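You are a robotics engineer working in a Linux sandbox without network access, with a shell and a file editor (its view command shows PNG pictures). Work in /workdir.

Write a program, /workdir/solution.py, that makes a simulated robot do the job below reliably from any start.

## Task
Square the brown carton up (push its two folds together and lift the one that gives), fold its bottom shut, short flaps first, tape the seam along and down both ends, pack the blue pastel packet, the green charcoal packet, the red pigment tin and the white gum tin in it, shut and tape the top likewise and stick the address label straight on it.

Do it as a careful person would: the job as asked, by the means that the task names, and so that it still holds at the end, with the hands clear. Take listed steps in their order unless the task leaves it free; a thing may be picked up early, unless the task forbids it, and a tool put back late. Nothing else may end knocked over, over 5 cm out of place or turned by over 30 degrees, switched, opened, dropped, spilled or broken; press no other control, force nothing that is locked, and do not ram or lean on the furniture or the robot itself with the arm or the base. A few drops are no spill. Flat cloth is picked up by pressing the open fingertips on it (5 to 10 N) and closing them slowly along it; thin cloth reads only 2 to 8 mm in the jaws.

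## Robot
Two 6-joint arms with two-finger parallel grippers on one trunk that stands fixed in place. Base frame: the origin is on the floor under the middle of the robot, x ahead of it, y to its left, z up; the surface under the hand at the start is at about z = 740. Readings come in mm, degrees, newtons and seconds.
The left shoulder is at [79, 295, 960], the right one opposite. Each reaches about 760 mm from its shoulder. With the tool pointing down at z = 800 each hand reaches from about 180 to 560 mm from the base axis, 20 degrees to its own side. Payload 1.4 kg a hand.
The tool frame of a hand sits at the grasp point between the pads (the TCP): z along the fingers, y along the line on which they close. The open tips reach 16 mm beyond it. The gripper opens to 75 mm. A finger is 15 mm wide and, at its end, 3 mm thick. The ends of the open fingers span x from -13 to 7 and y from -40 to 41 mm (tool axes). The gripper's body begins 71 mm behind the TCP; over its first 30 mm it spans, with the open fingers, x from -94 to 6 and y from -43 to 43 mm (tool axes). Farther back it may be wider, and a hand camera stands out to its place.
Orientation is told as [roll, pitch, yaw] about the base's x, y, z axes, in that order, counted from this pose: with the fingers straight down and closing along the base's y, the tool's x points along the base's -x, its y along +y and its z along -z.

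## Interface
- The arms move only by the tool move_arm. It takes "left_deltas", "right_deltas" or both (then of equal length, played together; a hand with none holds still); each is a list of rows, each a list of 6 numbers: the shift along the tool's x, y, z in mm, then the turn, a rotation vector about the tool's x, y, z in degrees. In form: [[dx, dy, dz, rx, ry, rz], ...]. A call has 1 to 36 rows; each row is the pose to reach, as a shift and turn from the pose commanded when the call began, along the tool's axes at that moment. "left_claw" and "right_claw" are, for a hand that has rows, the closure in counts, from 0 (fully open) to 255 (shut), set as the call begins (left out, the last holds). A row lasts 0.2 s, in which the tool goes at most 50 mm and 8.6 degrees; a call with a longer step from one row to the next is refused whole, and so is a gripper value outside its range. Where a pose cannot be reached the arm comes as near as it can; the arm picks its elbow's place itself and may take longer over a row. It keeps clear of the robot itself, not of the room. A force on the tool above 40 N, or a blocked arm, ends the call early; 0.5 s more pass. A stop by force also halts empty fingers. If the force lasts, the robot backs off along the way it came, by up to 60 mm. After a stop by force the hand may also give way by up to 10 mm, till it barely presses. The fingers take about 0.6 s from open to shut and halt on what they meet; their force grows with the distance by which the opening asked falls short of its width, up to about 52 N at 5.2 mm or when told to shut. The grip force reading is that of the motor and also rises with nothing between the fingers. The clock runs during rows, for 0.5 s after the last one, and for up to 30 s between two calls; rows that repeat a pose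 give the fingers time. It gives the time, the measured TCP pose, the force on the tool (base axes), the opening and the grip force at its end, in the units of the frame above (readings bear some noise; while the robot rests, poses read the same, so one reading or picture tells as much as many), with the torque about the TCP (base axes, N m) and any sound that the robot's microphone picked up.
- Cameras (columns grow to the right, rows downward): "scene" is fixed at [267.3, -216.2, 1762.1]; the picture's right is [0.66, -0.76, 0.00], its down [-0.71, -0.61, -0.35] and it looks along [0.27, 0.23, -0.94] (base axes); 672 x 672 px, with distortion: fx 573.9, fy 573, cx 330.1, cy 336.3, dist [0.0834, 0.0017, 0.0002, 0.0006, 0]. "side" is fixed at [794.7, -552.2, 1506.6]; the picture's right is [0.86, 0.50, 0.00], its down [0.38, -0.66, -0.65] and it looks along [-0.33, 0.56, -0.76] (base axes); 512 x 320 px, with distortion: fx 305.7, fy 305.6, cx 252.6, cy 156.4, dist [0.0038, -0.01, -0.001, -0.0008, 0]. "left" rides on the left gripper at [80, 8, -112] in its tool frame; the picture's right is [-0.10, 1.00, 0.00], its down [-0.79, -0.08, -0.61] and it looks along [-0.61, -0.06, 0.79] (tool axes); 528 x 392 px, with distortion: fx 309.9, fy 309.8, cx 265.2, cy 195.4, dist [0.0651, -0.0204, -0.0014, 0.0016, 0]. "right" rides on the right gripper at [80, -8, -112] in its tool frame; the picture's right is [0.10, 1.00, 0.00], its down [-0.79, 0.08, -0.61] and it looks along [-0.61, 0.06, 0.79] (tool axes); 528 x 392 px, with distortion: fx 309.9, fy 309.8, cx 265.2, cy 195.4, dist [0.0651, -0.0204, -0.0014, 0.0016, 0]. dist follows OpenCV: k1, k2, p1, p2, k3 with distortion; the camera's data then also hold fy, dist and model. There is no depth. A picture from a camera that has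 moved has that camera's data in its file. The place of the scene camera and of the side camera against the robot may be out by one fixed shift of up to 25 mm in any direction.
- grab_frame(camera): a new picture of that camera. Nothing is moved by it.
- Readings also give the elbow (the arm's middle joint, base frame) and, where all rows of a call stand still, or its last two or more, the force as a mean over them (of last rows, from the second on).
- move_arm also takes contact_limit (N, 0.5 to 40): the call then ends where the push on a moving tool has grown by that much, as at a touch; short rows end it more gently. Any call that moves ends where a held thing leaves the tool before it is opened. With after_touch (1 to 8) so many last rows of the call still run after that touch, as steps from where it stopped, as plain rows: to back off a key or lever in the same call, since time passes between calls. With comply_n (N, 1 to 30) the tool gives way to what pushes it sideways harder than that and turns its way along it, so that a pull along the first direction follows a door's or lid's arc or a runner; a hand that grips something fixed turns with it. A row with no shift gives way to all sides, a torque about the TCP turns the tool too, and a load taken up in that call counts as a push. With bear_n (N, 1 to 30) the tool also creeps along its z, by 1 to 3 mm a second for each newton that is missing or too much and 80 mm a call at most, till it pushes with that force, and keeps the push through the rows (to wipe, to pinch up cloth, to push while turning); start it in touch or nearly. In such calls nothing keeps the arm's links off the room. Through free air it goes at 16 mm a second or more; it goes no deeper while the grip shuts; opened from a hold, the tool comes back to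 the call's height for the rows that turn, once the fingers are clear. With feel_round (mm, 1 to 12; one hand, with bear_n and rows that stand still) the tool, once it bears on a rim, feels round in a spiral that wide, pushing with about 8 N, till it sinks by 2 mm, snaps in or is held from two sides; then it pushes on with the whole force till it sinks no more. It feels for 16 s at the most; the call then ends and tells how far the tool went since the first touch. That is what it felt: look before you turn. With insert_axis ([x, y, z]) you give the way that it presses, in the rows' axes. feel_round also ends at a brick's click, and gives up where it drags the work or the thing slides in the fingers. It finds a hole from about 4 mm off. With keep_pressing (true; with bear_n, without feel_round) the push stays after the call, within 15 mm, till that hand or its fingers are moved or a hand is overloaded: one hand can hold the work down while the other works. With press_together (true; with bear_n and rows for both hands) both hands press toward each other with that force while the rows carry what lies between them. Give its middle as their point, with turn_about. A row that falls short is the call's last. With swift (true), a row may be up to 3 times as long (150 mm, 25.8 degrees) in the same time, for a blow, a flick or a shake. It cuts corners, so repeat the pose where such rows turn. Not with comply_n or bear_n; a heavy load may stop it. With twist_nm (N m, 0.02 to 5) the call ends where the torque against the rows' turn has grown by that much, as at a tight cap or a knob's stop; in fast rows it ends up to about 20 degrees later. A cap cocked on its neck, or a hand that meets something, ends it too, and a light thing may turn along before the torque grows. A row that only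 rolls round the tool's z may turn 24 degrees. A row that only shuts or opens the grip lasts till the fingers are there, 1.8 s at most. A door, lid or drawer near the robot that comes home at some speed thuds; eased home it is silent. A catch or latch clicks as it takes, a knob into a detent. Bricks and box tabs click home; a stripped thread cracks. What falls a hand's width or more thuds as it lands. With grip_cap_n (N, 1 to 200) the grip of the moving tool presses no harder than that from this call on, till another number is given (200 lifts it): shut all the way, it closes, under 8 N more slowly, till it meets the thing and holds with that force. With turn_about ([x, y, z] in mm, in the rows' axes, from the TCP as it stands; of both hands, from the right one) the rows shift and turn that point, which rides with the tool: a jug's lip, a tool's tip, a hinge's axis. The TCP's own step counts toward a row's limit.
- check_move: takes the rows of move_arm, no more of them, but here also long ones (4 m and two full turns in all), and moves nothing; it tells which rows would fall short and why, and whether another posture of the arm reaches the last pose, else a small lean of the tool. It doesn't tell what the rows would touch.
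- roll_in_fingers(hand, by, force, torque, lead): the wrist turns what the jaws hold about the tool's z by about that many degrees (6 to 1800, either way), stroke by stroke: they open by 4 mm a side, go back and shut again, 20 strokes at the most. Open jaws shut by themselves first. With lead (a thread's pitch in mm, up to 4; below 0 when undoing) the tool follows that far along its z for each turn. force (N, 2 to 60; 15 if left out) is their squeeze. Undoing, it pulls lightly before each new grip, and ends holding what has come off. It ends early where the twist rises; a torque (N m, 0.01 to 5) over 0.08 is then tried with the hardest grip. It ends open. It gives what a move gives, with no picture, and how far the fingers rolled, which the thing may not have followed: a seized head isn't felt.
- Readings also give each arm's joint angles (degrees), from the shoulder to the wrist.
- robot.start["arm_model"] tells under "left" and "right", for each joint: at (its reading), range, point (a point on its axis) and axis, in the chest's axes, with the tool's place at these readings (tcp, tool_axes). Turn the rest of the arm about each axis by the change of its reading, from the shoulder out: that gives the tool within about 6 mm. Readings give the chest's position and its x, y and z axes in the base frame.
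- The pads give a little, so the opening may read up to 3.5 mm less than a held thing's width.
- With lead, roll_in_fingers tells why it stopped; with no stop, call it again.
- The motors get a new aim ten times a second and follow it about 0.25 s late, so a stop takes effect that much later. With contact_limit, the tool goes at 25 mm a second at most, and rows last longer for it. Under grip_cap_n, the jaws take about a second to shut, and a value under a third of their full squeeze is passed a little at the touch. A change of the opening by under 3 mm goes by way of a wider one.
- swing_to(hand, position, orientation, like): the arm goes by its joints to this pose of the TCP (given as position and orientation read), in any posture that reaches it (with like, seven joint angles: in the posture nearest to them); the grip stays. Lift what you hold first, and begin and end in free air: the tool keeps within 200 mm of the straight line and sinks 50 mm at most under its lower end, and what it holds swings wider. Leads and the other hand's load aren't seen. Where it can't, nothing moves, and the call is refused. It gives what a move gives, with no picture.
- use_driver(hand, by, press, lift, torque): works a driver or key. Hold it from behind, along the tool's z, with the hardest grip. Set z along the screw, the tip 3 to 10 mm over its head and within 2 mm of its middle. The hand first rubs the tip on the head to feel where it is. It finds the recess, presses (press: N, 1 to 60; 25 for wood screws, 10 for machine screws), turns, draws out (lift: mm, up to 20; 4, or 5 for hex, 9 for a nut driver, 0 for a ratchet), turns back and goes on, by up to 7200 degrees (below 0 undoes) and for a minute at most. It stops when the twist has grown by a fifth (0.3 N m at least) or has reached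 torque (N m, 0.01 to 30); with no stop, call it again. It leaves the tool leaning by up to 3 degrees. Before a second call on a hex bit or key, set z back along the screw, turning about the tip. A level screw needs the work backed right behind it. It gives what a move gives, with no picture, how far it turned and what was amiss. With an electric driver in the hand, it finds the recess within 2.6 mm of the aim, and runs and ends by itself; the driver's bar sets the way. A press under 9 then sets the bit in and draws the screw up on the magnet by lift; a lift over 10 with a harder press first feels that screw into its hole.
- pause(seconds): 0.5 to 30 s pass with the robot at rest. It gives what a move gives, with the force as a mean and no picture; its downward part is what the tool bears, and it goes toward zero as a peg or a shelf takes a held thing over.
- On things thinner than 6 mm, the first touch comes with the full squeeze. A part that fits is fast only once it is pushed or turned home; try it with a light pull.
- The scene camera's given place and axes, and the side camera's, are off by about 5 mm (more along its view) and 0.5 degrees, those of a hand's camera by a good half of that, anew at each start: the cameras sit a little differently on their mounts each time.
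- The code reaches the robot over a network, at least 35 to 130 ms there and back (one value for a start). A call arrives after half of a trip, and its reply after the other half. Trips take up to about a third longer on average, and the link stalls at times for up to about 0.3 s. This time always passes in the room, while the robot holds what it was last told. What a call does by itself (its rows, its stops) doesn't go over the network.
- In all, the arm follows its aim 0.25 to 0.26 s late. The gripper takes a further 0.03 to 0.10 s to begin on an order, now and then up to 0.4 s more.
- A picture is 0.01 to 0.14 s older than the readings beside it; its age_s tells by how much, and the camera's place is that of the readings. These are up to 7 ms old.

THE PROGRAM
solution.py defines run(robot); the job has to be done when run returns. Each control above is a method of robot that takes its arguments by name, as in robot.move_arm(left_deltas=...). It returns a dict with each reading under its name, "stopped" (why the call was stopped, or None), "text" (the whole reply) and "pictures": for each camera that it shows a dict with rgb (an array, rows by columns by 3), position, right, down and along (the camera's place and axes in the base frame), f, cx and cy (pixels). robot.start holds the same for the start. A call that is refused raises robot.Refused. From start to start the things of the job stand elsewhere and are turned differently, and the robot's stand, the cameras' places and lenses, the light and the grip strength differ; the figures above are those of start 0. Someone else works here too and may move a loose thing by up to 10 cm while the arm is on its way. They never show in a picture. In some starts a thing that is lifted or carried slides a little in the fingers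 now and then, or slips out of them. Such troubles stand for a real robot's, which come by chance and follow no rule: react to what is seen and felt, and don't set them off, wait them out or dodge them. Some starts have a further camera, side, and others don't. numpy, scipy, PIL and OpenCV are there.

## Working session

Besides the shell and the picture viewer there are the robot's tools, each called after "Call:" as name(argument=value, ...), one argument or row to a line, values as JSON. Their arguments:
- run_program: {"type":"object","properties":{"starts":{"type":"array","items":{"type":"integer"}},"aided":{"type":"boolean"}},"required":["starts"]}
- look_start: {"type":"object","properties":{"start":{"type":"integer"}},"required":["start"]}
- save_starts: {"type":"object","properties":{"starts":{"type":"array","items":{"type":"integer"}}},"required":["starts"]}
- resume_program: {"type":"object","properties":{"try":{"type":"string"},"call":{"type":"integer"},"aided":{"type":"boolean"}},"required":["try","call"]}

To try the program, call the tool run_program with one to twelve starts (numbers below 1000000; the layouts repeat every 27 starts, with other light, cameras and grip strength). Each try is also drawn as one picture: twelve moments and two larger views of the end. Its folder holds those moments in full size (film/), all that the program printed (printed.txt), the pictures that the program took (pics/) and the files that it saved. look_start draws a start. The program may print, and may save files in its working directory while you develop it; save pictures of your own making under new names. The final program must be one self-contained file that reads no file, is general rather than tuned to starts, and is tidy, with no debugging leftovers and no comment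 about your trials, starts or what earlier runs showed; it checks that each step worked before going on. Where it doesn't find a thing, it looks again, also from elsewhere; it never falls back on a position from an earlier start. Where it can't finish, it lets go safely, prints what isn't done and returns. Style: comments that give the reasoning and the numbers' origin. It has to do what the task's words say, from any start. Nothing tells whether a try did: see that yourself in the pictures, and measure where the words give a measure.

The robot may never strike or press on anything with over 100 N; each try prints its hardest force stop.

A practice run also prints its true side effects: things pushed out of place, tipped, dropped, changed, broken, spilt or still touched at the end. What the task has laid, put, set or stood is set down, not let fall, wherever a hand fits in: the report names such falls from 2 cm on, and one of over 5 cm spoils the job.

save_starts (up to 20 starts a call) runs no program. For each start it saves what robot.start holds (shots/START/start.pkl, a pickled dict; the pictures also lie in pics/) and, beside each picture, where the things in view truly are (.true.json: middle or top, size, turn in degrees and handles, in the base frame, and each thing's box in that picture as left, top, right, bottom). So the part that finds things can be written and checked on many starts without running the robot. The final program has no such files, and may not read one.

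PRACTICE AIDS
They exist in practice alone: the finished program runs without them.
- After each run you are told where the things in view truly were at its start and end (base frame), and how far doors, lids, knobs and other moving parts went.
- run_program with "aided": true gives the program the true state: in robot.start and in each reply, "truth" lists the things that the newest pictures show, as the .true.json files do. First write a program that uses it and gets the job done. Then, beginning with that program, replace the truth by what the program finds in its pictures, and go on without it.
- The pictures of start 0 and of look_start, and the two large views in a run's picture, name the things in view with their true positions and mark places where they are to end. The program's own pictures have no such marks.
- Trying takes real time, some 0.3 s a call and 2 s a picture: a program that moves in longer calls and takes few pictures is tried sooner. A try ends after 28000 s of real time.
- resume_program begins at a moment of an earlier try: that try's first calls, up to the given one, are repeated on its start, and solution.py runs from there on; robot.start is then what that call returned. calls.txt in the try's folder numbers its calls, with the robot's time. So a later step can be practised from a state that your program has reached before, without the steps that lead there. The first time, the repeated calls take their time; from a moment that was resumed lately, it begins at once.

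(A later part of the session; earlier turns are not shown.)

Call:
run_program(
  starts=[56,57,58,60,61,62,63,64,65,66,67,86],
  aided=true,
)

```text
start 56: the program ran to its end; ended at 1080 s after 601 calls; force stops 0; side effects: none; picture: runs/082_start56/film.png
truly, at the start (base frame, mm): brown carton middle [508.0, -55.0, 742.0], turned -80.0 degrees; blue pastel packet middle [513.0, 327.0, 752.0], turned -171.0 degrees; brown carton inside top [464.0, -62.0, 828.0], turned -80.0 degrees; green charcoal packet middle [446.0, 189.0, 751.0], turned 68.0 degrees; red pigment tin middle [552.0, 238.0, 761.0], turned -94.0 degrees; white gum tin middle [530.0, 159.0, 758.0], turned 63.0 degrees; address label middle [641.0, 187.0, 815.0], turned -104.0 degrees; brown carton left bottom flap middle [413.0, -35.0, 749.0], turned to 0.0 degrees (shut 90.0, open 0.0); brown carton front bottom flap middle [415.0, -71.0, 742.0], turned to 0.0 degrees (shut 90.0, open 0.0); brown carton left wall middle [502.0, -20.0, 749.0], turned to 2.0 degrees (shut 90.0, open 0.0); brown carton back bottom flap middle [444.0, -238.0, 752.0], turned to 0.0 degrees (shut 90.0, open 0.0); brown carton right bottom flap middle [454.0, -272.0, 745.0], turned to -0.0 degrees (shut 90.0, open 0.0); brown carton back wall middle [537.0, -222.0, 752.0], turned to 178.0 degrees (shut 90.0, open 0.0); brown carton left top flap middle [591.0, -5.0, 749.0], turned to 0.0 degrees (shut 90.0, open 0.0); brown carton front top flap middle [600.0, -39.0, 742.0], turned to 0.0 degrees (shut 90.0, open 0.0); brown carton right wall middle [543.0, -257.0, 745.0], turned to 2.0 degrees (shut 90.0, open 0.0)
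truly, at the end (base frame, mm): brown carton middle [540.0, 3.0, 792.0], turned -43.0 degrees; blue pastel packet middle [521.0, -43.0, 758.0], turned 138.0 degrees; brown carton inside top [481.0, -60.0, 748.0], turned -43.0 degrees; green charcoal packet middle [469.0, -84.0, 758.0], turned -41.0 degrees; red pigment tin middle [497.0, -31.0, 790.0], turned -126.0 degrees; white gum tin middle [462.0, -87.0, 787.0], turned 22.0 degrees; address label middle [641.0, 187.0, 815.0], turned -104.0 degrees; brown carton back top flap middle [449.0, -104.0, 871.0], turned to 49.3 degrees (shut 90.0, open 0.0); brown carton back wall middle [427.0, -128.0, 792.0], turned to 92.3 degrees (shut 90.0, open 0.0); brown carton right top flap middle [540.0, -118.0, 833.0], turned to 98.5 degrees (shut 90.0, open 0.0); brown carton right wall middle [573.0, -146.0, 792.0], turned to 87.7 degrees (shut 90.0, open 0.0); brown carton front top flap middle [517.0, -22.0, 869.0], turned to 53.3 degrees (shut 90.0, open 0.0); brown carton left top flap middle [427.0, -7.0, 832.0], turned to 99.2 degrees (shut 90.0, open 0.0); brown carton back bottom flap middle [456.0, -97.0, 742.0], turned to 90.0 degrees (shut 90.0, open 0.0); brown carton right bottom flap middle [540.0, -117.0, 745.0], turned to 89.7 degrees (shut 90.0, open 0.0); red tape gun middle [648.0, -510.0, 769.0], turned 76.0 degrees
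truly, parts that move: brown carton left bottom flap turns from 90 (shut) to 0 (open) degrees: 0 at the start, 0 to 164.4 on the way, 89.7 at the end; brown carton front bottom flap turns from 90 (shut) to 0 (open) degrees: 0 at the start, -4.1 to 90.3 on the way, 90 at the end; brown carton left wall turns from 90 (shut) to 0 (open) degrees: 2 at the start, 2 to 135 on the way, 87.7 at the end; brown carton back bottom flap turns from 90 (shut) to 0 (open) degrees: 0 at the start, -23 to 90.5 on the way, 90 at the end; brown carton right bottom flap turns from 90 (shut) to 0 (open) degrees: -0 at the start, -0 to 160.2 on the way, 89.7 at the end; brown carton back wall turns from 90 (shut) to 0 (open) degrees: 178 at the start, 45 to 178 on the way, 92.3 at the end; brown carton left top flap turns from 90 (shut) to 0 (open) degrees: 0 at the start, 0 to 164.1 on the way, 99.2 at the end; brown carton front top flap turns from 90 (shut) to 0 (open) degrees: 0 at the start, -7.2 to 90.5 on the way, 53.3 at the end
the red tin was no longer in its place; trying again
a flap sprang back; trying again
a move through free air was stopped; trying again
no posture was found to move the gun; trying again
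no posture was found to move the gun; trying again
no posture was found to move the gun; trying again
FAILED at 1079.8 <run_path>.GiveUp: no posture was found to move the gun

start 57: the program ran to its end; ended at 1323 s after 702 calls; force stops 0; side effects: none; picture: runs/082_start57/film.png
truly, at the start (base frame, mm): brown carton middle [459.0, -98.0, 742.0], turned -93.0 degrees; blue pastel packet middle [471.0, 99.0, 752.0], turned 3.0 degrees; brown carton inside top [415.0, -96.0, 828.0], turned -93.0 degrees; green charcoal packet middle [336.0, 248.0, 751.0], turned -19.0 degrees; red pigment tin middle [568.0, 267.0, 761.0], turned 103.0 degrees; white gum tin middle [444.0, 240.0, 758.0], turned 175.0 degrees; address label middle [620.0, 155.0, 815.0], turned -90.0 degrees; brown carton left bottom flap middle [371.0, -59.0, 749.0], turned to 0.0 degrees (shut 90.0, open 0.0); brown carton front bottom flap middle [365.0, -94.0, 742.0], turned to 0.0 degrees (shut 90.0, open 0.0); brown carton back bottom flap middle [357.0, -263.0, 752.0], turned to 0.0 degrees (shut 90.0, open 0.0); brown carton left wall middle [461.0, -63.0, 749.0], turned to 2.0 degrees (shut 90.0, open 0.0); brown carton right bottom flap middle [359.0, -298.0, 745.0], turned to -0.0 degrees (shut 90.0, open 0.0); brown carton back wall middle [451.0, -268.0, 752.0], turned to 178.0 degrees (shut 90.0, open 0.0); brown carton right wall middle [449.0, -303.0, 745.0], turned to 2.0 degrees (shut 90.0, open 0.0); brown carton left top flap middle [551.0, -67.0, 749.0], turned to 0.0 degrees (shut 90.0, open 0.0); brown carton front top flap middle [553.0, -103.0, 742.0], turned to 0.0 degrees (shut 90.0, open 0.0)
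truly, at the end (base frame, mm): brown carton middle [524.0, -43.0, 792.0], turned -39.0 degrees; blue pastel packet middle [505.0, -93.0, 758.0], turned -39.0 degrees; brown carton inside top [469.0, -110.0, 748.0], turned -39.0 degrees; green charcoal packet middle [468.0, -141.0, 758.0], turned -41.0 degrees; red pigment tin middle [496.0, -87.0, 790.0], turned 64.0 degrees; white gum tin middle [454.0, -143.0, 787.0], turned 136.0 degrees; address label middle [449.0, -140.0, 845.0], turned -129.0 degrees; brown carton back top flap middle [447.0, -148.0, 843.0], turned to 90.3 degrees (shut 90.0, open 0.0); brown carton back wall middle [419.0, -181.0, 792.0], turned to 92.3 degrees (shut 90.0, open 0.0); brown carton right top flap middle [532.0, -163.0, 833.0], turned to 97.8 degrees (shut 90.0, open 0.0); brown carton left top flap middle [412.0, -61.0, 833.0], turned to 98.3 degrees (shut 90.0, open 0.0); brown carton front top flap middle [497.0, -76.0, 843.0], turned to 90.2 degrees (shut 90.0, open 0.0); brown carton back bottom flap middle [447.0, -148.0, 742.0], turned to 90.0 degrees (shut 90.0, open 0.0); brown carton right wall middle [566.0, -189.0, 792.0], turned to 87.7 degrees (shut 90.0, open 0.0); brown carton right bottom flap middle [532.0, -163.0, 745.0], turned to 89.7 degrees (shut 90.0, open 0.0); brown carton left wall middle [378.0, -35.0, 792.0], turned to 87.7 degrees (shut 90.0, open 0.0)
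truly, parts that move: brown carton left bottom flap turns from 90 (shut) to 0 (open) degrees: 0 at the start, 0 to 160.5 on the way, 89.7 at the end; brown carton front bottom flap turns from 90 (shut) to 0 (open) degrees: 0 at the start, -6.3 to 90.4 on the way, 90 at the end; brown carton back bottom flap turns from 90 (shut) to 0 (open) degrees: 0 at the start, -31.4 to 90.5 on the way, 90 at the end; brown carton left wall turns from 90 (shut) to 0 (open) degrees: 2 at the start, 2 to 135 on the way, 87.7 at the end; brown carton right bottom flap turns from 90 (shut) to 0 (open) degrees: -0 at the start, -0 to 164.9 on the way, 89.7 at the end; brown carton back wall turns from 90 (shut) to 0 (open) degrees: 178 at the start, 45 to 178 on the way, 92.3 at the end; brown carton right wall turns from 90 (shut) to 0 (open) degrees: 2 at the start, 2 to 135 on the way, 87.7 at the end; brown carton left top flap turns from 90 (shut) to 0 (open) degrees: 0 at the start, 0 to 162.8 on the way, 98.3 at the end

start 58: the program ran to its end; ended at 1326 s after 735 calls; force stops 0; side effects: none; picture: runs/082_start58/film.png
truly, at the start (base frame, mm): brown carton middle [355.0, -145.0, 742.0], turned -89.0 degrees; blue pastel packet middle [486.0, 71.0, 752.0], turned -93.0 degrees; brown carton inside top [310.0, -146.0, 828.0], turned -89.0 degrees; green charcoal packet middle [288.0, 132.0, 751.0], turned 124.0 degrees; red pigment tin middle [557.0, -44.0, 761.0], turned 37.0 degrees; white gum tin middle [394.0, 92.0, 758.0], turned -105.0 degrees; address label middle [606.0, 139.0, 815.0], turned -104.0 degrees; brown carton left wall middle [354.0, -110.0, 749.0], turned to 2.0 degrees (shut 90.0, open 0.0); brown carton front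 bottom flap middle [261.0, -147.0, 742.0], turned to 0.0 degrees (shut 90.0, open 0.0); brown carton left bottom flap middle [264.0, -111.0, 749.0], turned to 0.0 degrees (shut 90.0, open 0.0); brown carton back wall middle [359.0, -314.0, 752.0], turned to 178.0 degrees (shut 90.0, open 0.0); brown carton front top flap middle [449.0, -143.0, 742.0], turned to 0.0 degrees (shut 90.0, open 0.0); brown carton left top flap middle [444.0, -108.0, 749.0], turned to 0.0 degrees (shut 90.0, open 0.0); brown carton back bottom flap middle [265.0, -316.0, 752.0], turned to 0.0 degrees (shut 90.0, open 0.0); brown carton back top flap middle [452.0, -312.0, 752.0], turned to 0.0 degrees (shut 90.0, open 0.0); brown carton right wall middle [359.0, -350.0, 745.0], turned to 2.0 degrees (shut 90.0, open 0.0)
truly, at the end (base frame, mm): brown carton middle [522.0, -17.0, 792.0], turned -39.0 degrees; blue pastel packet middle [492.0, -68.0, 759.0], turned -29.0 degrees; brown carton inside top [468.0, -85.0, 748.0], turned -39.0 degrees; green charcoal packet middle [464.0, -119.0, 758.0], turned 144.0 degrees; red pigment tin middle [492.0, -63.0, 792.0], turned -9.0 degrees; white gum tin middle [455.0, -116.0, 787.0], turned -142.0 degrees; address label middle [447.0, -115.0, 845.0], turned -127.0 degrees; brown carton back top flap middle [445.0, -123.0, 843.0], turned to 90.1 degrees (shut 90.0, open 0.0); brown carton back wall middle [418.0, -156.0, 792.0], turned to 92.3 degrees (shut 90.0, open 0.0); brown carton left top flap middle [409.0, -36.0, 833.0], turned to 98.8 degrees (shut 90.0, open 0.0); brown carton right top flap middle [531.0, -137.0, 833.0], turned to 98.8 degrees (shut 90.0, open 0.0); brown carton front top flap middle [495.0, -50.0, 843.0], turned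 to 90.2 degrees (shut 90.0, open 0.0); brown carton left wall middle [375.0, -11.0, 792.0], turned to 87.7 degrees (shut 90.0, open 0.0); brown carton back bottom flap middle [445.0, -123.0, 742.0], turned to 90.0 degrees (shut 90.0, open 0.0); brown carton right wall middle [565.0, -163.0, 792.0], turned to 87.7 degrees (shut 90.0, open 0.0); brown carton left bottom flap middle [410.0, -36.0, 745.0], turned to 89.7 degrees (shut 90.0, open 0.0)
truly, parts that move: brown carton left wall turns from 90 (shut) to 0 (open) degrees: 2 at the start, 2 to 135 on the way, 87.7 at the end; brown carton front bottom flap turns from 90 (shut) to 0 (open) degrees: 0 at the start, -6.9 to 90.5 on the way, 90 at the end; brown carton left bottom flap turns from 90 (shut) to 0 (open) degrees: 0 at the start, 0 to 165.8 on the way, 89.7 at the end; brown carton back wall turns from 90 (shut) to 0 (open) degrees: 178 at the start, 45 to 178 on the way, 92.3 at the end; brown carton front top flap turns from 90 (shut) to 0 (open) degrees: 0 at the start, -6.7 to 90.5 on the way, 90.2 at the end; brown carton left top flap turns from 90 (shut) to 0 (open) degrees: 0 at the start, 0 to 163.7 on the way, 98.8 at the end; brown carton back bottom flap turns from 90 (shut) to 0 (open) degrees: 0 at the start, -22.7 to 90.5 on the way, 90 at the end; brown carton back top flap turns from 90 (shut) to 0 (open) degrees: 0 at the start, -10 to 90.5 on the way, 90.1 at the end

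start 60: the program ran to its end; ended at 1416 s after 778 calls; force stops 0; side effects: none; picture: runs/082_start60/film.png
truly, at the start (base frame, mm): brown carton middle [455.0, -65.0, 742.0], turned -90.0 degrees; blue pastel packet middle [427.0, 185.0, 752.0], turned 106.0 degrees; brown carton inside top [410.0, -65.0, 828.0], turned -90.0 degrees; green charcoal packet middle [335.0, 150.0, 751.0], turned -94.0 degrees; red pigment tin middle [531.0, 276.0, 761.0], turned -90.0 degrees; white gum tin middle [603.0, 266.0, 758.0], turned -108.0 degrees; address label middle [620.0, 155.0, 815.0], turned -90.0 degrees; brown carton left bottom flap middle [365.0, -30.0, 749.0], turned to 0.0 degrees (shut 90.0, open 0.0); brown carton front bottom flap middle [361.0, -65.0, 742.0], turned to 0.0 degrees (shut 90.0, open 0.0); brown carton left wall middle [455.0, -30.0, 749.0], turned to 2.0 degrees (shut 90.0, open 0.0); brown carton back bottom flap middle [361.0, -235.0, 752.0], turned to 0.0 degrees (shut 90.0, open 0.0); brown carton right bottom flap middle [365.0, -270.0, 745.0], turned to -0.0 degrees (shut 90.0, open 0.0); brown carton back wall middle [455.0, -235.0, 752.0], turned to 178.0 degrees (shut 90.0, open 0.0); label feeder middle [646.0, 155.0, 777.0], turned -90.0 degrees; brown carton left top flap middle [545.0, -30.0, 749.0], turned to 0.0 degrees (shut 90.0, open 0.0); brown carton right wall middle [455.0, -270.0, 745.0], turned to 2.0 degrees (shut 90.0, open 0.0)
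truly, at the end (base frame, mm): brown carton middle [522.0, -48.0, 792.0], turned -41.0 degrees; blue pastel packet middle [493.0, -101.0, 759.0], turned 144.0 degrees; brown carton inside top [465.0, -114.0, 748.0], turned -41.0 degrees; green charcoal packet middle [457.0, -148.0, 758.0], turned -42.0 degrees; red pigment tin middle [484.0, -90.0, 792.0], turned -75.0 degrees; white gum tin middle [444.0, -140.0, 787.0], turned -147.0 degrees; address label middle [440.0, -142.0, 845.0], turned -131.0 degrees; brown carton left top flap middle [409.0, -63.0, 834.0], turned to 97.2 degrees (shut 90.0, open 0.0); brown carton front top flap middle [494.0, -81.0, 843.0], turned to 90.0 degrees (shut 90.0, open 0.0); brown carton back top flap middle [441.0, -151.0, 843.0], turned to 90.0 degrees (shut 90.0, open 0.0); brown carton left wall middle [375.0, -36.0, 792.0], turned to 87.7 degrees (shut 90.0, open 0.0); brown carton back wall middle [413.0, -184.0, 792.0], turned to 92.3 degrees (shut 90.0, open 0.0); brown carton right top flap middle [526.0, -169.0, 833.0], turned to 97.6 degrees (shut 90.0, open 0.0); brown carton left bottom flap middle [409.0, -63.0, 745.0], turned to 89.7 degrees (shut 90.0, open 0.0); brown carton front bottom flap middle [494.0, -81.0, 742.0], turned to 90.0 degrees (shut 90.0, open 0.0); brown carton back bottom flap middle [441.0, -151.0, 742.0], turned to 90.0 degrees (shut 90.0, open 0.0)
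truly, parts that move: brown carton left bottom flap turns from 90 (shut) to 0 (open) degrees: 0 at the start, 0 to 159.5 on the way, 89.7 at the end; brown carton front bottom flap turns from 90 (shut) to 0 (open) degrees: 0 at the start, -6.7 to 90.4 on the way, 90 at the end; brown carton left wall turns from 90 (shut) to 0 (open) degrees: 2 at the start, 2 to 135 on the way, 87.7 at the end; brown carton back bottom flap turns from 90 (shut) to 0 (open) degrees: 0 at the start, -22 to 90.5 on the way, 90 at the end; brown carton right bottom flap turns from 90 (shut) to 0 (open) degrees: -0 at the start, -0 to 165.2 on the way, 89.7 at the end; brown carton back wall turns from 90 (shut) to 0 (open) degrees: 178 at the start, 45 to 178 on the way, 92.3 at the end; brown carton left top flap turns from 90 (shut) to 0 (open) degrees: 0 at the start, 0 to 161.1 on the way, 97.2 at the end; brown carton right wall turns from 90 (shut) to 0 (open) degrees: 2 at the start, 2 to 135 on the way, 87.7 at the end
the carton was no longer in its place; trying again
a move through free air was stopped; trying again

start 61: the program ran to its end; ended at 837 s after 259 calls; force stops 0; side effects: none; picture: runs/082_start61/film.png
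truly, at the start (base frame, mm): brown carton middle [405.0, -65.0, 742.0], turned -90.0 degrees; blue pastel packet middle [365.0, 145.0, 752.0], turned -87.0 degrees; brown carton inside top [360.0, -65.0, 828.0], turned -90.0 degrees; green charcoal packet middle [285.0, 150.0, 751.0], turned -94.0 degrees; red pigment tin middle [587.0, 13.0, 761.0], turned -66.0 degrees; white gum tin middle [331.0, 257.0, 758.0], turned -75.0 degrees; address label middle [570.0, 155.0, 815.0], turned -90.0 degrees; brown carton front bottom flap middle [311.0, -65.0, 742.0], turned to 0.0 degrees (shut 90.0, open 0.0); brown carton left bottom flap middle [315.0, -30.0, 749.0], turned to 0.0 degrees (shut 90.0, open 0.0); brown carton back bottom flap middle [311.0, -235.0, 752.0], turned to 0.0 degrees (shut 90.0, open 0.0); brown carton left wall middle [405.0, -30.0, 749.0], turned to 2.0 degrees (shut 90.0, open 0.0); brown carton back wall middle [405.0, -235.0, 752.0], turned to 178.0 degrees (shut 90.0, open 0.0); brown carton front top flap middle [499.0, -65.0, 742.0], turned to 0.0 degrees (shut 90.0, open 0.0); brown carton left top flap middle [495.0, -30.0, 749.0], turned to 0.0 degrees (shut 90.0, open 0.0); brown carton back top flap middle [499.0, -235.0, 752.0], turned to 0.0 degrees (shut 90.0, open 0.0); label feeder middle [596.0, 155.0, 777.0], turned -90.0 degrees
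truly, at the end (base frame, mm): brown carton middle [287.0, -399.0, 876.0], turned -26.0 degrees; blue pastel packet middle [309.0, 488.0, 752.0], turned 0.0 degrees; brown carton inside top [325.0, -321.0, 921.0], turned -26.0 degrees; green charcoal packet middle [452.0, 495.0, 751.0], turned 0.0 degrees; red pigment tin middle [488.0, 398.0, 761.0], turned -81.0 degrees; white gum tin middle [331.0, 257.0, 758.0], turned -75.0 degrees; address label middle [570.0, 155.0, 815.0], turned -90.0 degrees; brown carton left bottom flap middle [235.0, -278.0, 965.0], turned to 12.1 degrees (shut 90.0, open 0.0); brown carton back bottom flap middle [388.0, -252.0, 970.0], turned to -6.6 degrees (shut 90.0, open 0.0); brown carton left wall middle [227.0, -273.0, 876.0], turned to 81.3 degrees (shut 90.0, open 0.0); brown carton back wall middle [386.0, -256.0, 876.0], turned to 98.7 degrees (shut 90.0, open 0.0); brown carton front bottom flap middle [285.0, -403.0, 970.0], turned to -6.6 degrees (shut 90.0, open 0.0); brown carton left top flap middle [228.0, -273.0, 787.0], turned to 0.8 degrees (shut 90.0, open 0.0); brown carton right bottom flap middle [420.0, -364.0, 953.0], turned to 46.4 degrees (shut 90.0, open 0.0); brown carton back top flap middle [385.0, -257.0, 783.0], turned to 1.6 degrees (shut 90.0, open 0.0); brown carton right wall middle [445.0, -382.0, 876.0], turned to 81.3 degrees (shut 90.0, open 0.0)
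truly, parts that move: brown carton front bottom flap turns from 90 (shut) to 0 (open) degrees: 0 at the start, -6.8 to 0.2 on the way, -6.6 at the end; brown carton left bottom flap turns from 90 (shut) to 0 (open) degrees: 0 at the start, 0 to 30.8 on the way, 12.1 at the end; brown carton back bottom flap turns from 90 (shut) to 0 (open) degrees: 0 at the start, -30.4 to 11.6 on the way, -6.6 at the end; brown carton left wall turns from 90 (shut) to 0 (open) degrees: 2 at the start, 2 to 135 on the way, 81.3 at the end; brown carton back wall turns from 90 (shut) to 0 (open) degrees: 178 at the start, 45 to 178 on the way, 98.7 at the end; brown carton front top flap turns from 90 (shut) to 0 (open) degrees: 0 at the start, -6.4 to 1.9 on the way, 0.4 at the end; brown carton left top flap turns from 90 (shut) to 0 (open) degrees: 0 at the start, 0 to 0.8 on the way, 0.8 at the end; brown carton back top flap turns from 90 (shut) to 0 (open) degrees: 0 at the start, -0.9 to 1.6 on the way, 1.6 at the end
the flaps do not give; trying again
the carton was not found; trying again
the carton was not found; trying again
the carton was not found; trying again
FAILED at 836.8 <run_path>.GiveUp: the carton was not found

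start 62: the program ran to its end; ended at 1415 s after 757 calls; force stops 0; side effects: none; picture: runs/082_start62/film.png
truly, at the start (base frame, mm): brown carton middle [446.0, -180.0, 742.0], turned -78.0 degrees; blue pastel packet middle [469.0, 41.0, 752.0], turned -90.0 degrees; brown carton inside top [403.0, -189.0, 828.0], turned -78.0 degrees; green charcoal packet middle [380.0, 20.0, 751.0], turned 56.0 degrees; red pigment tin middle [734.0, -86.0, 761.0], turned -86.0 degrees; white gum tin middle [549.0, 23.0, 758.0], turned 138.0 degrees; address label middle [659.0, 73.0, 815.0], turned -120.0 degrees; brown carton front bottom flap middle [355.0, -200.0, 742.0], turned to 0.0 degrees (shut 90.0, open 0.0); brown carton back bottom flap middle [391.0, -366.0, 752.0], turned to 0.0 degrees (shut 90.0, open 0.0); brown carton left bottom flap middle [351.0, -165.0, 749.0], turned to 0.0 degrees (shut 90.0, open 0.0); brown carton back wall middle [483.0, -346.0, 752.0], turned to 178.0 degrees (shut 90.0, open 0.0); brown carton right bottom flap middle [402.0, -399.0, 745.0], turned to -0.0 degrees (shut 90.0, open 0.0); brown carton left wall middle [439.0, -146.0, 749.0], turned to 2.0 degrees (shut 90.0, open 0.0); brown carton front top flap middle [538.0, -160.0, 742.0], turned to 0.0 degrees (shut 90.0, open 0.0); brown carton back top flap middle [574.0, -326.0, 752.0], turned to 0.0 degrees (shut 90.0, open 0.0); brown carton left top flap middle [527.0, -126.0, 749.0], turned to 0.0 degrees (shut 90.0, open 0.0)
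truly, at the end (base frame, mm): brown carton middle [508.0, -19.0, 792.0], turned -40.0 degrees; blue pastel packet middle [488.0, -70.0, 758.0], turned -40.0 degrees; green charcoal packet middle [445.0, -121.0, 758.0], turned -41.0 degrees; red pigment tin middle [476.0, -59.0, 790.0], turned -121.0 degrees; address label middle [431.0, -115.0, 845.0], turned -129.0 degrees; brown carton right top flap middle [514.0, -140.0, 834.0], turned to 96.9 degrees (shut 90.0, open 0.0); brown carton back top flap middle [429.0, -123.0, 843.0], turned to 90.1 degrees (shut 90.0, open 0.0); brown carton right wall middle [548.0, -166.0, 792.0], turned to 87.7 degrees (shut 90.0, open 0.0); brown carton back wall middle [401.0, -157.0, 792.0], turned to 92.3 degrees (shut 90.0, open 0.0); brown carton right bottom flap middle [514.0, -140.0, 745.0], turned to 89.7 degrees (shut 90.0, open 0.0); brown carton front top flap middle [480.0, -52.0, 843.0], turned to 90.3 degrees (shut 90.0, open 0.0); brown carton back bottom flap middle [429.0, -124.0, 742.0], turned to 90.0 degrees (shut 90.0, open 0.0); brown carton left top flap middle [395.0, -36.0, 831.0], turned to 101.4 degrees (shut 90.0, open 0.0); brown carton front bottom flap middle [480.0, -52.0, 742.0], turned to 90.0 degrees (shut 90.0, open 0.0); brown carton left bottom flap middle [395.0, -36.0, 745.0], turned to 89.7 degrees (shut 90.0, open 0.0); brown carton left wall middle [361.0, -10.0, 792.0], turned to 87.7 degrees (shut 90.0, open 0.0)
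truly, parts that move: brown carton front bottom flap turns from 90 (shut) to 0 (open) degrees: 0 at the start, -4.6 to 90.5 on the way, 90 at the end; brown carton back bottom flap turns from 90 (shut) to 0 (open) degrees: 0 at the start, -29.3 to 90.4 on the way, 90 at the end; brown carton left bottom flap turns from 90 (shut) to 0 (open) degrees: 0 at the start, 0 to 169.5 on the way, 89.7 at the end; brown carton back wall turns from 90 (shut) to 0 (open) degrees: 178 at the start, 45 to 178 on the way, 92.3 at the end; brown carton right bottom flap turns from 90 (shut) to 0 (open) degrees: -0 at the start, -0 to 160.3 on the way, 89.7 at the end; brown carton left wall turns from 90 (shut) to 0 (open) degrees: 2 at the start, 2 to 135 on the way, 87.7 at the end; brown carton front top flap turns from 90 (shut) to 0 (open) degrees: 0 at the start, -6 to 90.5 on the way, 90.3 at the end; brown carton back top flap turns from 90 (shut) to 0 (open) degrees: 0 at the start, -6.8 to 90.4 on the way, 90.1 at the end

start 63: the program ran to its end; ended at 1392 s after 777 calls; force stops 1, the hardest at 40 N; side effects: none; picture: runs/082_start63/film.png
truly, at the start (base frame, mm): brown carton middle [407.0, -191.0, 742.0], turned -63.0 degrees; blue pastel packet middle [366.0, 185.0, 752.0], turned -74.0 degrees; brown carton inside top [367.0, -211.0, 828.0], turned -63.0 degrees; green charcoal packet middle [365.0, 54.0, 751.0], turned -69.0 degrees; red pigment tin middle [585.0, 180.0, 761.0], turned -159.0 degrees; white gum tin middle [510.0, 24.0, 758.0], turned 119.0 degrees; address label middle [685.0, 26.0, 815.0], turned -98.0 degrees; brown carton left bottom flap middle [311.0, -200.0, 749.0], turned to 0.0 degrees (shut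 90.0, open 0.0); brown carton front bottom flap middle [323.0, -233.0, 742.0], turned to 0.0 degrees (shut 90.0, open 0.0); brown carton left wall middle [391.0, -159.0, 749.0], turned to 2.0 degrees (shut 90.0, open 0.0); brown carton left top flap middle [472.0, -119.0, 749.0], turned to 0.0 degrees (shut 90.0, open 0.0); brown carton front top flap middle [491.0, -148.0, 742.0], turned to 0.0 degrees (shut 90.0, open 0.0); brown carton back bottom flap middle [400.0, -385.0, 752.0], turned to 0.0 degrees (shut 90.0, open 0.0); brown carton back wall middle [484.0, -342.0, 752.0], turned to 178.0 degrees (shut 90.0, open 0.0); brown carton right bottom flap middle [419.0, -414.0, 745.0], turned to -0.0 degrees (shut 90.0, open 0.0); brown carton back top flap middle [567.0, -300.0, 752.0], turned to 0.0 degrees (shut 90.0, open 0.0)
truly, at the end (base frame, mm): brown carton middle [488.0, -145.0, 792.0], turned -52.0 degrees; blue pastel packet middle [457.0, -189.0, 758.0], turned -49.0 degrees; brown carton inside top [419.0, -199.0, 748.0], turned -52.0 degrees; green charcoal packet middle [404.0, -226.0, 758.0], turned 134.0 degrees; red pigment tin middle [448.0, -185.0, 791.0], turned 135.0 degrees; white gum tin middle [400.0, -225.0, 787.0], turned 69.0 degrees; address label middle [394.0, -221.0, 845.0], turned -142.0 degrees; brown carton back top flap middle [389.0, -231.0, 843.0], turned to 90.2 degrees (shut 90.0, open 0.0); brown carton left top flap middle [374.0, -138.0, 833.0], turned to 98.4 degrees (shut 90.0, open 0.0); brown carton back wall middle [355.0, -257.0, 792.0], turned to 92.3 degrees (shut 90.0, open 0.0); brown carton front top flap middle [454.0, -172.0, 843.0], turned to 90.2 degrees (shut 90.0, open 0.0); brown carton left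 wall middle [346.0, -105.0, 792.0], turned to 87.7 degrees (shut 90.0, open 0.0); brown carton right top flap middle [469.0, -265.0, 832.0], turned to 99.1 degrees (shut 90.0, open 0.0); brown carton back bottom flap middle [389.0, -231.0, 742.0], turned to 90.0 degrees (shut 90.0, open 0.0); brown carton left bottom flap middle [374.0, -138.0, 745.0], turned to 89.7 degrees (shut 90.0, open 0.0); brown carton right wall middle [496.0, -297.0, 792.0], turned to 87.7 degrees (shut 90.0, open 0.0)
truly, parts that move: brown carton left bottom flap turns from 90 (shut) to 0 (open) degrees: 0 at the start, 0 to 165 on the way, 89.7 at the end; brown carton front bottom flap turns from 90 (shut) to 0 (open) degrees: 0 at the start, -5.8 to 90.5 on the way, 90 at the end; brown carton left wall turns from 90 (shut) to 0 (open) degrees: 2 at the start, 2 to 135 on the way, 87.7 at the end; brown carton left top flap turns from 90 (shut) to 0 (open) degrees: 0 at the start, 0 to 162.9 on the way, 98.4 at the end; brown carton front top flap turns from 90 (shut) to 0 (open) degrees: 0 at the start, -4.6 to 90.5 on the way, 90.2 at the end; brown carton back bottom flap turns from 90 (shut) to 0 (open) degrees: 0 at the start, -21 to 90.5 on the way, 90 at the end; brown carton back wall turns from 90 (shut) to 0 (open) degrees: 178 at the start, 45 to 178 on the way, 92.3 at the end; brown carton right bottom flap turns from 90 (shut) to 0 (open) degrees: -0 at the start, -0 to 164.9 on the way, 89.7 at the end
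the white tin was no longer in its place; trying again
a move was stopped: stopped in row 9 (left hand): the force on the tool passed its limit at 40 N (the readings are from after the stop); the commanded pose is now the measured one; trying again

start 64: the program ran to its end; ended at 1295 s after 727 calls; force stops 0; side effects: none; picture: runs/082_start64/film.png
truly, at the start (base frame, mm): brown carton middle [474.0, -148.0, 742.0], turned -106.0 degrees; blue pastel packet middle [386.0, 170.0, 752.0], turned 48.0 degrees; brown carton inside top [432.0, -135.0, 828.0], turned -106.0 degrees; green charcoal packet middle [497.0, 222.0, 751.0], turned 118.0 degrees; red pigment tin middle [610.0, 267.0, 761.0], turned -156.0 degrees; white gum tin middle [293.0, 43.0, 758.0], turned -49.0 degrees; address label middle [682.0, 83.0, 815.0], turned -105.0 degrees; brown carton left bottom flap middle [398.0, -89.0, 749.0], turned to 0.0 degrees (shut 90.0, open 0.0); brown carton front bottom flap middle [384.0, -122.0, 742.0], turned to 0.0 degrees (shut 90.0, open 0.0); brown carton back bottom flap middle [337.0, -285.0, 752.0], turned to 0.0 degrees (shut 90.0, open 0.0); brown carton left wall middle [484.0, -114.0, 749.0], turned to 2.0 degrees (shut 90.0, open 0.0); brown carton right bottom flap middle [331.0, -320.0, 745.0], turned to -0.0 degrees (shut 90.0, open 0.0); brown carton back wall middle [428.0, -311.0, 752.0], turned to 178.0 degrees (shut 90.0, open 0.0); brown carton right wall middle [418.0, -345.0, 745.0], turned to 2.0 degrees (shut 90.0, open 0.0); brown carton left top flap middle [571.0, -139.0, 749.0], turned to 0.0 degrees (shut 90.0, open 0.0); brown carton front top flap middle [565.0, -174.0, 742.0], turned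 to 0.0 degrees (shut 90.0, open 0.0)
truly, at the end (base frame, mm): brown carton middle [483.0, -43.0, 792.0], turned -40.0 degrees; blue pastel packet middle [463.0, -96.0, 758.0], turned -37.0 degrees; brown carton inside top [428.0, -110.0, 748.0], turned -40.0 degrees; green charcoal packet middle [414.0, -139.0, 758.0], turned 141.0 degrees; red pigment tin middle [449.0, -86.0, 790.0], turned 166.0 degrees; white gum tin middle [411.0, -139.0, 787.0], turned -86.0 degrees; address label middle [407.0, -140.0, 845.0], turned -129.0 degrees; brown carton right top flap middle [490.0, -164.0, 834.0], turned to 96.9 degrees (shut 90.0, open 0.0); brown carton back top flap middle [405.0, -148.0, 843.0], turned to 90.0 degrees (shut 90.0, open 0.0); brown carton front top flap middle [456.0, -77.0, 843.0], turned to 90.2 degrees (shut 90.0, open 0.0); brown carton right wall middle [524.0, -190.0, 792.0], turned to 87.7 degrees (shut 90.0, open 0.0); brown carton back wall middle [377.0, -181.0, 792.0], turned to 92.3 degrees (shut 90.0, open 0.0); brown carton left top flap middle [370.0, -60.0, 830.0], turned to 102.2 degrees (shut 90.0, open 0.0); brown carton back bottom flap middle [405.0, -148.0, 742.0], turned to 90.0 degrees (shut 90.0, open 0.0); brown carton front bottom flap middle [456.0, -77.0, 742.0], turned to 90.0 degrees (shut 90.0, open 0.0); brown carton left wall middle [337.0, -34.0, 792.0], turned to 87.7 degrees (shut 90.0, open 0.0)
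truly, parts that move: brown carton left bottom flap turns from 90 (shut) to 0 (open) degrees: 0 at the start, 0 to 167.1 on the way, 89.7 at the end; brown carton front bottom flap turns from 90 (shut) to 0 (open) degrees: 0 at the start, -6.2 to 90.4 on the way, 90 at the end; brown carton back bottom flap turns from 90 (shut) to 0 (open) degrees: 0 at the start, -30.6 to 90.5 on the way, 90 at the end; brown carton left wall turns from 90 (shut) to 0 (open) degrees: 2 at the start, 2 to 135 on the way, 87.7 at the end; brown carton right bottom flap turns from 90 (shut) to 0 (open) degrees: -0 at the start, -0 to 160.8 on the way, 89.7 at the end; brown carton back wall turns from 90 (shut) to 0 (open) degrees: 178 at the start, 45 to 178 on the way, 92.3 at the end; brown carton right wall turns from 90 (shut) to 0 (open) degrees: 2 at the start, 2 to 135 on the way, 87.7 at the end; brown carton left top flap turns from 90 (shut) to 0 (open) degrees: 0 at the start, 0 to 169.3 on the way, 102.2 at the end
the white tin was no longer in its place; trying again

start 65: the program ran to its end; ended at 1371 s after 739 calls; force stops 0; side effects: none; picture: runs/082_start65/film.png
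truly, at the start (base frame, mm): brown carton middle [470.0, -51.0, 742.0], turned -75.0 degrees; blue pastel packet middle [494.0, 321.0, 752.0], turned -180.0 degrees; brown carton inside top [427.0, -63.0, 828.0], turned -75.0 degrees; green charcoal packet middle [387.0, 198.0, 751.0], turned -89.0 degrees; red pigment tin middle [471.0, 215.0, 761.0], turned -36.0 degrees; white gum tin middle [574.0, 146.0, 758.0], turned -13.0 degrees; address label middle [675.0, 204.0, 815.0], turned -114.0 degrees; brown carton left bottom flap middle [374.0, -41.0, 749.0], turned to 0.0 degrees (shut 90.0, open 0.0); brown carton front bottom flap middle [379.0, -75.0, 742.0], turned to 0.0 degrees (shut 90.0, open 0.0); brown carton left wall middle [460.0, -17.0, 749.0], turned to 2.0 degrees (shut 90.0, open 0.0); brown carton back bottom flap middle [423.0, -239.0, 752.0], turned to 0.0 degrees (shut 90.0, open 0.0); brown carton right bottom flap middle [436.0, -272.0, 745.0], turned to -0.0 degrees (shut 90.0, open 0.0); brown carton back wall middle [514.0, -215.0, 752.0], turned to 178.0 degrees (shut 90.0, open 0.0); brown carton left top flap middle [547.0, 6.0, 749.0], turned to 0.0 degrees (shut 90.0, open 0.0); brown carton front top flap middle [560.0, -27.0, 742.0], turned to 0.0 degrees (shut 90.0, open 0.0); brown carton right wall middle [523.0, -249.0, 745.0], turned to 2.0 degrees (shut 90.0, open 0.0)
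truly, at the end (base frame, mm): brown carton middle [537.0, -1.0, 792.0], turned -42.0 degrees; blue pastel packet middle [515.0, -51.0, 758.0], turned 140.0 degrees; brown carton inside top [479.0, -66.0, 748.0], turned -42.0 degrees; green charcoal packet middle [452.0, -90.0, 758.0], turned 139.0 degrees; red pigment tin middle [500.0, -39.0, 790.0], turned -89.0 degrees; white gum tin middle [456.0, -93.0, 787.0], turned -51.0 degrees; address label middle [453.0, -99.0, 845.0], turned -132.0 degrees; brown carton back top flap middle [454.0, -102.0, 843.0], turned to 90.4 degrees (shut 90.0, open 0.0); brown carton right top flap middle [539.0, -121.0, 833.0], turned to 98.7 degrees (shut 90.0, open 0.0); brown carton back wall middle [425.0, -134.0, 792.0], turned to 91.9 degrees (shut 90.0, open 0.0); brown carton right wall middle [571.0, -149.0, 792.0], turned to 88.1 degrees (shut 90.0, open 0.0); brown carton front top flap middle [508.0, -33.0, 843.0], turned to 90.2 degrees (shut 90.0, open 0.0); brown carton back bottom flap middle [454.0, -102.0, 742.0], turned to 90.0 degrees (shut 90.0, open 0.0); brown carton left top flap middle [423.0, -13.0, 832.0], turned to 99.7 degrees (shut 90.0, open 0.0); red tape gun middle [526.0, -487.0, 769.0], turned 11.0 degrees; brown carton front bottom flap middle [508.0, -33.0, 742.0], turned to 90.0 degrees (shut 90.0, open 0.0)
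truly, parts that move: brown carton left bottom flap turns from 90 (shut) to 0 (open) degrees: 0 at the start, 0 to 162.3 on the way, 89.7 at the end; brown carton front bottom flap turns from 90 (shut) to 0 (open) degrees: 0 at the start, -18 to 90.5 on the way, 90 at the end; brown carton left wall turns from 90 (shut) to 0 (open) degrees: 2 at the start, 2 to 135 on the way, 88.1 at the end; brown carton back bottom flap turns from 90 (shut) to 0 (open) degrees: 0 at the start, -22 to 90.5 on the way, 90 at the end; brown carton right bottom flap turns from 90 (shut) to 0 (open) degrees: -0 at the start, -0 to 163.6 on the way, 89.7 at the end; brown carton back wall turns from 90 (shut) to 0 (open) degrees: 178 at the start, 45 to 178 on the way, 91.9 at the end; brown carton left top flap turns from 90 (shut) to 0 (open) degrees: 0 at the start, 0 to 165.1 on the way, 99.7 at the end; brown carton front top flap turns from 90 (shut) to 0 (open) degrees: 0 at the start, -7 to 90.5 on the way, 90.2 at the end
the flaps do not give; trying again

start 66: the program ran to its end; ended at 1367 s after 755 calls; force stops 0; side effects: none; picture: runs/082_start66/film.png
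truly, at the start (base frame, mm): brown carton middle [408.0, -218.0, 742.0], turned -54.0 degrees; blue pastel packet middle [438.0, 13.0, 752.0], turned -91.0 degrees; brown carton inside top [372.0, -245.0, 828.0], turned -54.0 degrees; green charcoal packet middle [331.0, 89.0, 751.0], turned -118.0 degrees; red pigment tin middle [497.0, 161.0, 761.0], turned -65.0 degrees; white gum tin middle [524.0, -9.0, 758.0], turned -179.0 degrees; address label middle [652.0, 63.0, 815.0], turned -72.0 degrees; brown carton left bottom flap middle [314.0, -243.0, 749.0], turned to 0.0 degrees (shut 90.0, open 0.0); brown carton front bottom flap middle [332.0, -274.0, 742.0], turned to 0.0 degrees (shut 90.0, open 0.0); brown carton left wall middle [387.0, -190.0, 749.0], turned to 2.0 degrees (shut 90.0, open 0.0); brown carton back bottom flap middle [433.0, -411.0, 752.0], turned to 0.0 degrees (shut 90.0, open 0.0); brown carton back wall middle [508.0, -355.0, 752.0], turned to 178.0 degrees (shut 90.0, open 0.0); brown carton left top flap middle [459.0, -137.0, 749.0], turned to 0.0 degrees (shut 90.0, open 0.0); brown carton front top flap middle [483.0, -163.0, 742.0], turned to 0.0 degrees (shut 90.0, open 0.0); brown carton right bottom flap middle [456.0, -437.0, 745.0], turned to -0.0 degrees (shut 90.0, open 0.0); brown carton back top flap middle [584.0, -300.0, 752.0], turned to 0.0 degrees (shut 90.0, open 0.0)
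truly, at the end (base frame, mm): brown carton middle [474.0, -171.0, 792.0], turned -38.0 degrees; blue pastel packet middle [454.0, -224.0, 758.0], turned -36.0 degrees; brown carton inside top [420.0, -240.0, 748.0], turned -38.0 degrees; green charcoal packet middle [416.0, -267.0, 758.0], turned 141.0 degrees; red pigment tin middle [440.0, -213.0, 790.0], turned -105.0 degrees; white gum tin middle [405.0, -269.0, 787.0], turned 141.0 degrees; address label middle [400.0, -270.0, 845.0], turned -127.0 degrees; brown carton back top flap middle [398.0, -278.0, 843.0], turned to 90.2 degrees (shut 90.0, open 0.0); brown carton back wall middle [371.0, -312.0, 792.0], turned to 92.3 degrees (shut 90.0, open 0.0); brown carton right top flap middle [484.0, -292.0, 834.0], turned to 97.5 degrees (shut 90.0, open 0.0); brown carton right wall middle [518.0, -317.0, 792.0], turned to 87.7 degrees (shut 90.0, open 0.0); brown carton front top flap middle [447.0, -205.0, 843.0], turned to 90.3 degrees (shut 90.0, open 0.0); brown carton left top flap middle [361.0, -191.0, 831.0], turned to 101.2 degrees (shut 90.0, open 0.0); brown carton back bottom flap middle [398.0, -278.0, 742.0], turned to 90.0 degrees (shut 90.0, open 0.0); brown carton left wall middle [327.0, -166.0, 792.0], turned to 87.7 degrees (shut 90.0, open 0.0); brown carton left bottom flap middle [362.0, -192.0, 745.0], turned to 89.7 degrees (shut 90.0, open 0.0)
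truly, parts that move: brown carton left bottom flap turns from 90 (shut) to 0 (open) degrees: 0 at the start, 0 to 161.9 on the way, 89.7 at the end; brown carton front bottom flap turns from 90 (shut) to 0 (open) degrees: 0 at the start, -8.2 to 90.4 on the way, 90 at the end; brown carton left wall turns from 90 (shut) to 0 (open) degrees: 2 at the start, 2 to 135 on the way, 87.7 at the end; brown carton back bottom flap turns from 90 (shut) to 0 (open) degrees: 0 at the start, -22.6 to 90.5 on the way, 90 at the end; brown carton back wall turns from 90 (shut) to 0 (open) degrees: 178 at the start, 45 to 178 on the way, 92.3 at the end; brown carton left top flap turns from 90 (shut) to 0 (open) degrees: 0 at the start, 0 to 167.7 on the way, 101.2 at the end; brown carton front top flap turns from 90 (shut) to 0 (open) degrees: 0 at the start, -6.9 to 90.5 on the way, 90.3 at the end; brown carton right bottom flap turns from 90 (shut) to 0 (open) degrees: -0 at the start, -0 to 165.7 on the way, 89.7 at the end

start 67: the program ran to its end; ended at 1343 s after 735 calls; force stops 0; side effects: none; picture: runs/082_start67/film.png
truly, at the start (base frame, mm): brown carton middle [323.0, -86.0, 742.0], turned -71.0 degrees; blue pastel packet middle [396.0, 153.0, 752.0], turned -160.0 degrees; brown carton inside top [281.0, -100.0, 828.0], turned -71.0 degrees; green charcoal packet middle [377.0, 330.0, 751.0], turned -97.0 degrees; red pigment tin middle [561.0, -10.0, 761.0], turned 127.0 degrees; white gum tin middle [498.0, 286.0, 758.0], turned 101.0 degrees; address label middle [610.0, 165.0, 815.0], turned -53.0 degrees; brown carton left wall middle [311.0, -53.0, 749.0], turned to 2.0 degrees (shut 90.0, open 0.0); brown carton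 front bottom flap middle [234.0, -117.0, 742.0], turned to 0.0 degrees (shut 90.0, open 0.0); brown carton left bottom flap middle [226.0, -82.0, 749.0], turned to 0.0 degrees (shut 90.0, open 0.0); brown carton back wall middle [379.0, -246.0, 752.0], turned to 178.0 degrees (shut 90.0, open 0.0); brown carton front top flap middle [411.0, -55.0, 742.0], turned to 0.0 degrees (shut 90.0, open 0.0); brown carton left top flap middle [396.0, -23.0, 749.0], turned to 0.0 degrees (shut 90.0, open 0.0); brown carton back bottom flap middle [290.0, -277.0, 752.0], turned to 0.0 degrees (shut 90.0, open 0.0); brown carton back top flap middle [467.0, -215.0, 752.0], turned to 0.0 degrees (shut 90.0, open 0.0); brown carton right top flap middle [475.0, -249.0, 745.0], turned to -0.0 degrees (shut 90.0, open 0.0)
truly, at the end (base frame, mm): brown carton middle [547.0, -190.0, 792.0], turned -69.0 degrees; blue pastel packet middle [499.0, -225.0, 758.0], turned 113.0 degrees; brown carton inside top [466.0, -221.0, 748.0], turned -69.0 degrees; green charcoal packet middle [444.0, -249.0, 758.0], turned 112.0 degrees; red pigment tin middle [499.0, -211.0, 790.0], turned 56.0 degrees; address label middle [423.0, -240.0, 845.0], turned -161.0 degrees; brown carton back top flap middle [427.0, -243.0, 843.0], turned to 89.9 degrees (shut 90.0, open 0.0); brown carton back wall middle [387.0, -258.0, 792.0], turned to 92.3 degrees (shut 90.0, open 0.0); brown carton right top flap middle [494.0, -299.0, 831.0], turned to 101.0 degrees (shut 90.0, open 0.0); brown carton front top flap middle [506.0, -205.0, 843.0], turned to 90.1 degrees (shut 90.0, open 0.0); brown carton left top flap middle [440.0, -150.0, 834.0], turned to 96.3 degrees (shut 90.0, open 0.0); brown carton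 right wall middle [510.0, -338.0, 792.0], turned to 87.7 degrees (shut 90.0, open 0.0); brown carton back bottom flap middle [427.0, -243.0, 742.0], turned to 90.0 degrees (shut 90.0, open 0.0); brown carton left wall middle [423.0, -110.0, 792.0], turned to 87.7 degrees (shut 90.0, open 0.0); red tape gun middle [423.0, -487.0, 769.0], turned 9.0 degrees; brown carton front bottom flap middle [506.0, -205.0, 742.0], turned to 90.0 degrees (shut 90.0, open 0.0)
truly, parts that move: brown carton left wall turns from 90 (shut) to 0 (open) degrees: 2 at the start, 2 to 135 on the way, 87.7 at the end; brown carton front bottom flap turns from 90 (shut) to 0 (open) degrees: 0 at the start, -7.1 to 90.5 on the way, 90 at the end; brown carton left bottom flap turns from 90 (shut) to 0 (open) degrees: 0 at the start, 0 to 163.2 on the way, 89.7 at the end; brown carton back wall turns from 90 (shut) to 0 (open) degrees: 178 at the start, 45 to 178 on the way, 92.3 at the end; brown carton front top flap turns from 90 (shut) to 0 (open) degrees: 0 at the start, -6.1 to 90.4 on the way, 90.1 at the end; brown carton left top flap turns from 90 (shut) to 0 (open) degrees: 0 at the start, 0 to 159.9 on the way, 96.3 at the end; brown carton back bottom flap turns from 90 (shut) to 0 (open) degrees: 0 at the start, -30.4 to 90.5 on the way, 90 at the end; brown carton back top flap turns from 90 (shut) to 0 (open) degrees: 0 at the start, -7.2 to 90.2 on the way, 89.9 at the end
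the red tin was no longer in its place; trying again

start 86: the program ran to its end; ended at 1399 s after 783 calls; force stops 0; side effects: none; picture: runs/082_start86/film.png
truly, at the start (base frame, mm): brown carton middle [515.0, -101.0, 742.0], turned -89.0 degrees; blue pastel packet middle [484.0, 115.0, 752.0], turned 65.0 degrees; brown carton inside top [470.0, -102.0, 828.0], turned -89.0 degrees; green charcoal packet middle [400.0, 133.0, 751.0], turned 95.0 degrees; red pigment tin middle [655.0, 101.0, 761.0], turned -96.0 degrees; white gum tin middle [640.0, 170.0, 758.0], turned -20.0 degrees; address label middle [763.0, 154.0, 815.0], turned -55.0 degrees; brown carton left bottom flap middle [425.0, -67.0, 749.0], turned to 0.0 degrees (shut 90.0, open 0.0); brown carton front bottom flap middle [421.0, -102.0, 742.0], turned to 0.0 degrees (shut 90.0, open 0.0); brown carton back bottom flap middle [423.0, -272.0, 752.0], turned to 0.0 degrees (shut 90.0, open 0.0); brown carton left wall middle [515.0, -66.0, 749.0], turned to 2.0 degrees (shut 90.0, open 0.0); brown carton right bottom flap middle [427.0, -307.0, 745.0], turned to -0.0 degrees (shut 90.0, open 0.0); brown carton back wall middle [517.0, -271.0, 752.0], turned to 178.0 degrees (shut 90.0, open 0.0); brown carton right wall middle [517.0, -306.0, 745.0], turned to 2.0 degrees (shut 90.0, open 0.0); brown carton left top flap middle [604.0, -65.0, 749.0], turned to 0.0 degrees (shut 90.0, open 0.0); brown carton front top flap middle [609.0, -100.0, 742.0], turned to 0.0 degrees (shut 90.0, open 0.0)
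truly, at the end (base frame, mm): brown carton middle [539.0, -88.0, 792.0], turned -41.0 degrees; blue pastel packet middle [512.0, -145.0, 758.0], turned -39.0 degrees; brown carton inside top [483.0, -153.0, 748.0], turned -41.0 degrees; green charcoal packet middle [466.0, -183.0, 758.0], turned 139.0 degrees; red pigment tin middle [506.0, -136.0, 790.0], turned -169.0 degrees; white gum tin middle [467.0, -184.0, 787.0], turned -77.0 degrees; address label middle [460.0, -182.0, 845.0], turned -129.0 degrees; brown carton back top flap middle [459.0, -191.0, 843.0], turned to 90.3 degrees (shut 90.0, open 0.0); brown carton back wall middle [431.0, -223.0, 792.0], turned to 92.3 degrees (shut 90.0, open 0.0); brown carton right top flap middle [544.0, -208.0, 833.0], turned to 98.3 degrees (shut 90.0, open 0.0); brown carton front top flap middle [511.0, -120.0, 843.0], turned to 90.2 degrees (shut 90.0, open 0.0); brown carton left top flap middle [426.0, -103.0, 832.0], turned to 99.8 degrees (shut 90.0, open 0.0); brown carton right wall middle [578.0, -235.0, 792.0], turned to 87.7 degrees (shut 90.0, open 0.0); brown carton back bottom flap middle [459.0, -191.0, 742.0], turned to 90.0 degrees (shut 90.0, open 0.0); brown carton right bottom flap middle [544.0, -208.0, 745.0], turned to 89.7 degrees (shut 90.0, open 0.0); brown carton left wall middle [393.0, -76.0, 792.0], turned to 87.7 degrees (shut 90.0, open 0.0)
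truly, parts that move: brown carton left bottom flap turns from 90 (shut) to 0 (open) degrees: 0 at the start, 0 to 166.3 on the way, 89.7 at the end; brown carton front bottom flap turns from 90 (shut) to 0 (open) degrees: 0 at the start, -6.7 to 90.5 on the way, 90 at the end; brown carton back bottom flap turns from 90 (shut) to 0 (open) degrees: 0 at the start, -22.6 to 90.5 on the way, 90 at the end; brown carton left wall turns from 90 (shut) to 0 (open) degrees: 2 at the start, 2 to 135 on the way, 87.7 at the end; brown carton right bottom flap turns from 90 (shut) to 0 (open) degrees: -0 at the start, -0 to 164.6 on the way, 89.7 at the end; brown carton back wall turns from 90 (shut) to 0 (open) degrees: 178 at the start, 45 to 178 on the way, 92.3 at the end; brown carton right wall turns from 90 (shut) to 0 (open) degrees: 2 at the start, 2 to 135 on the way, 87.7 at the end; brown carton left top flap turns from 90 (shut) to 0 (open) degrees: 0 at the start, 0 to 165.3 on the way, 99.8 at the end
the green packet was no longer in its place; trying again
```

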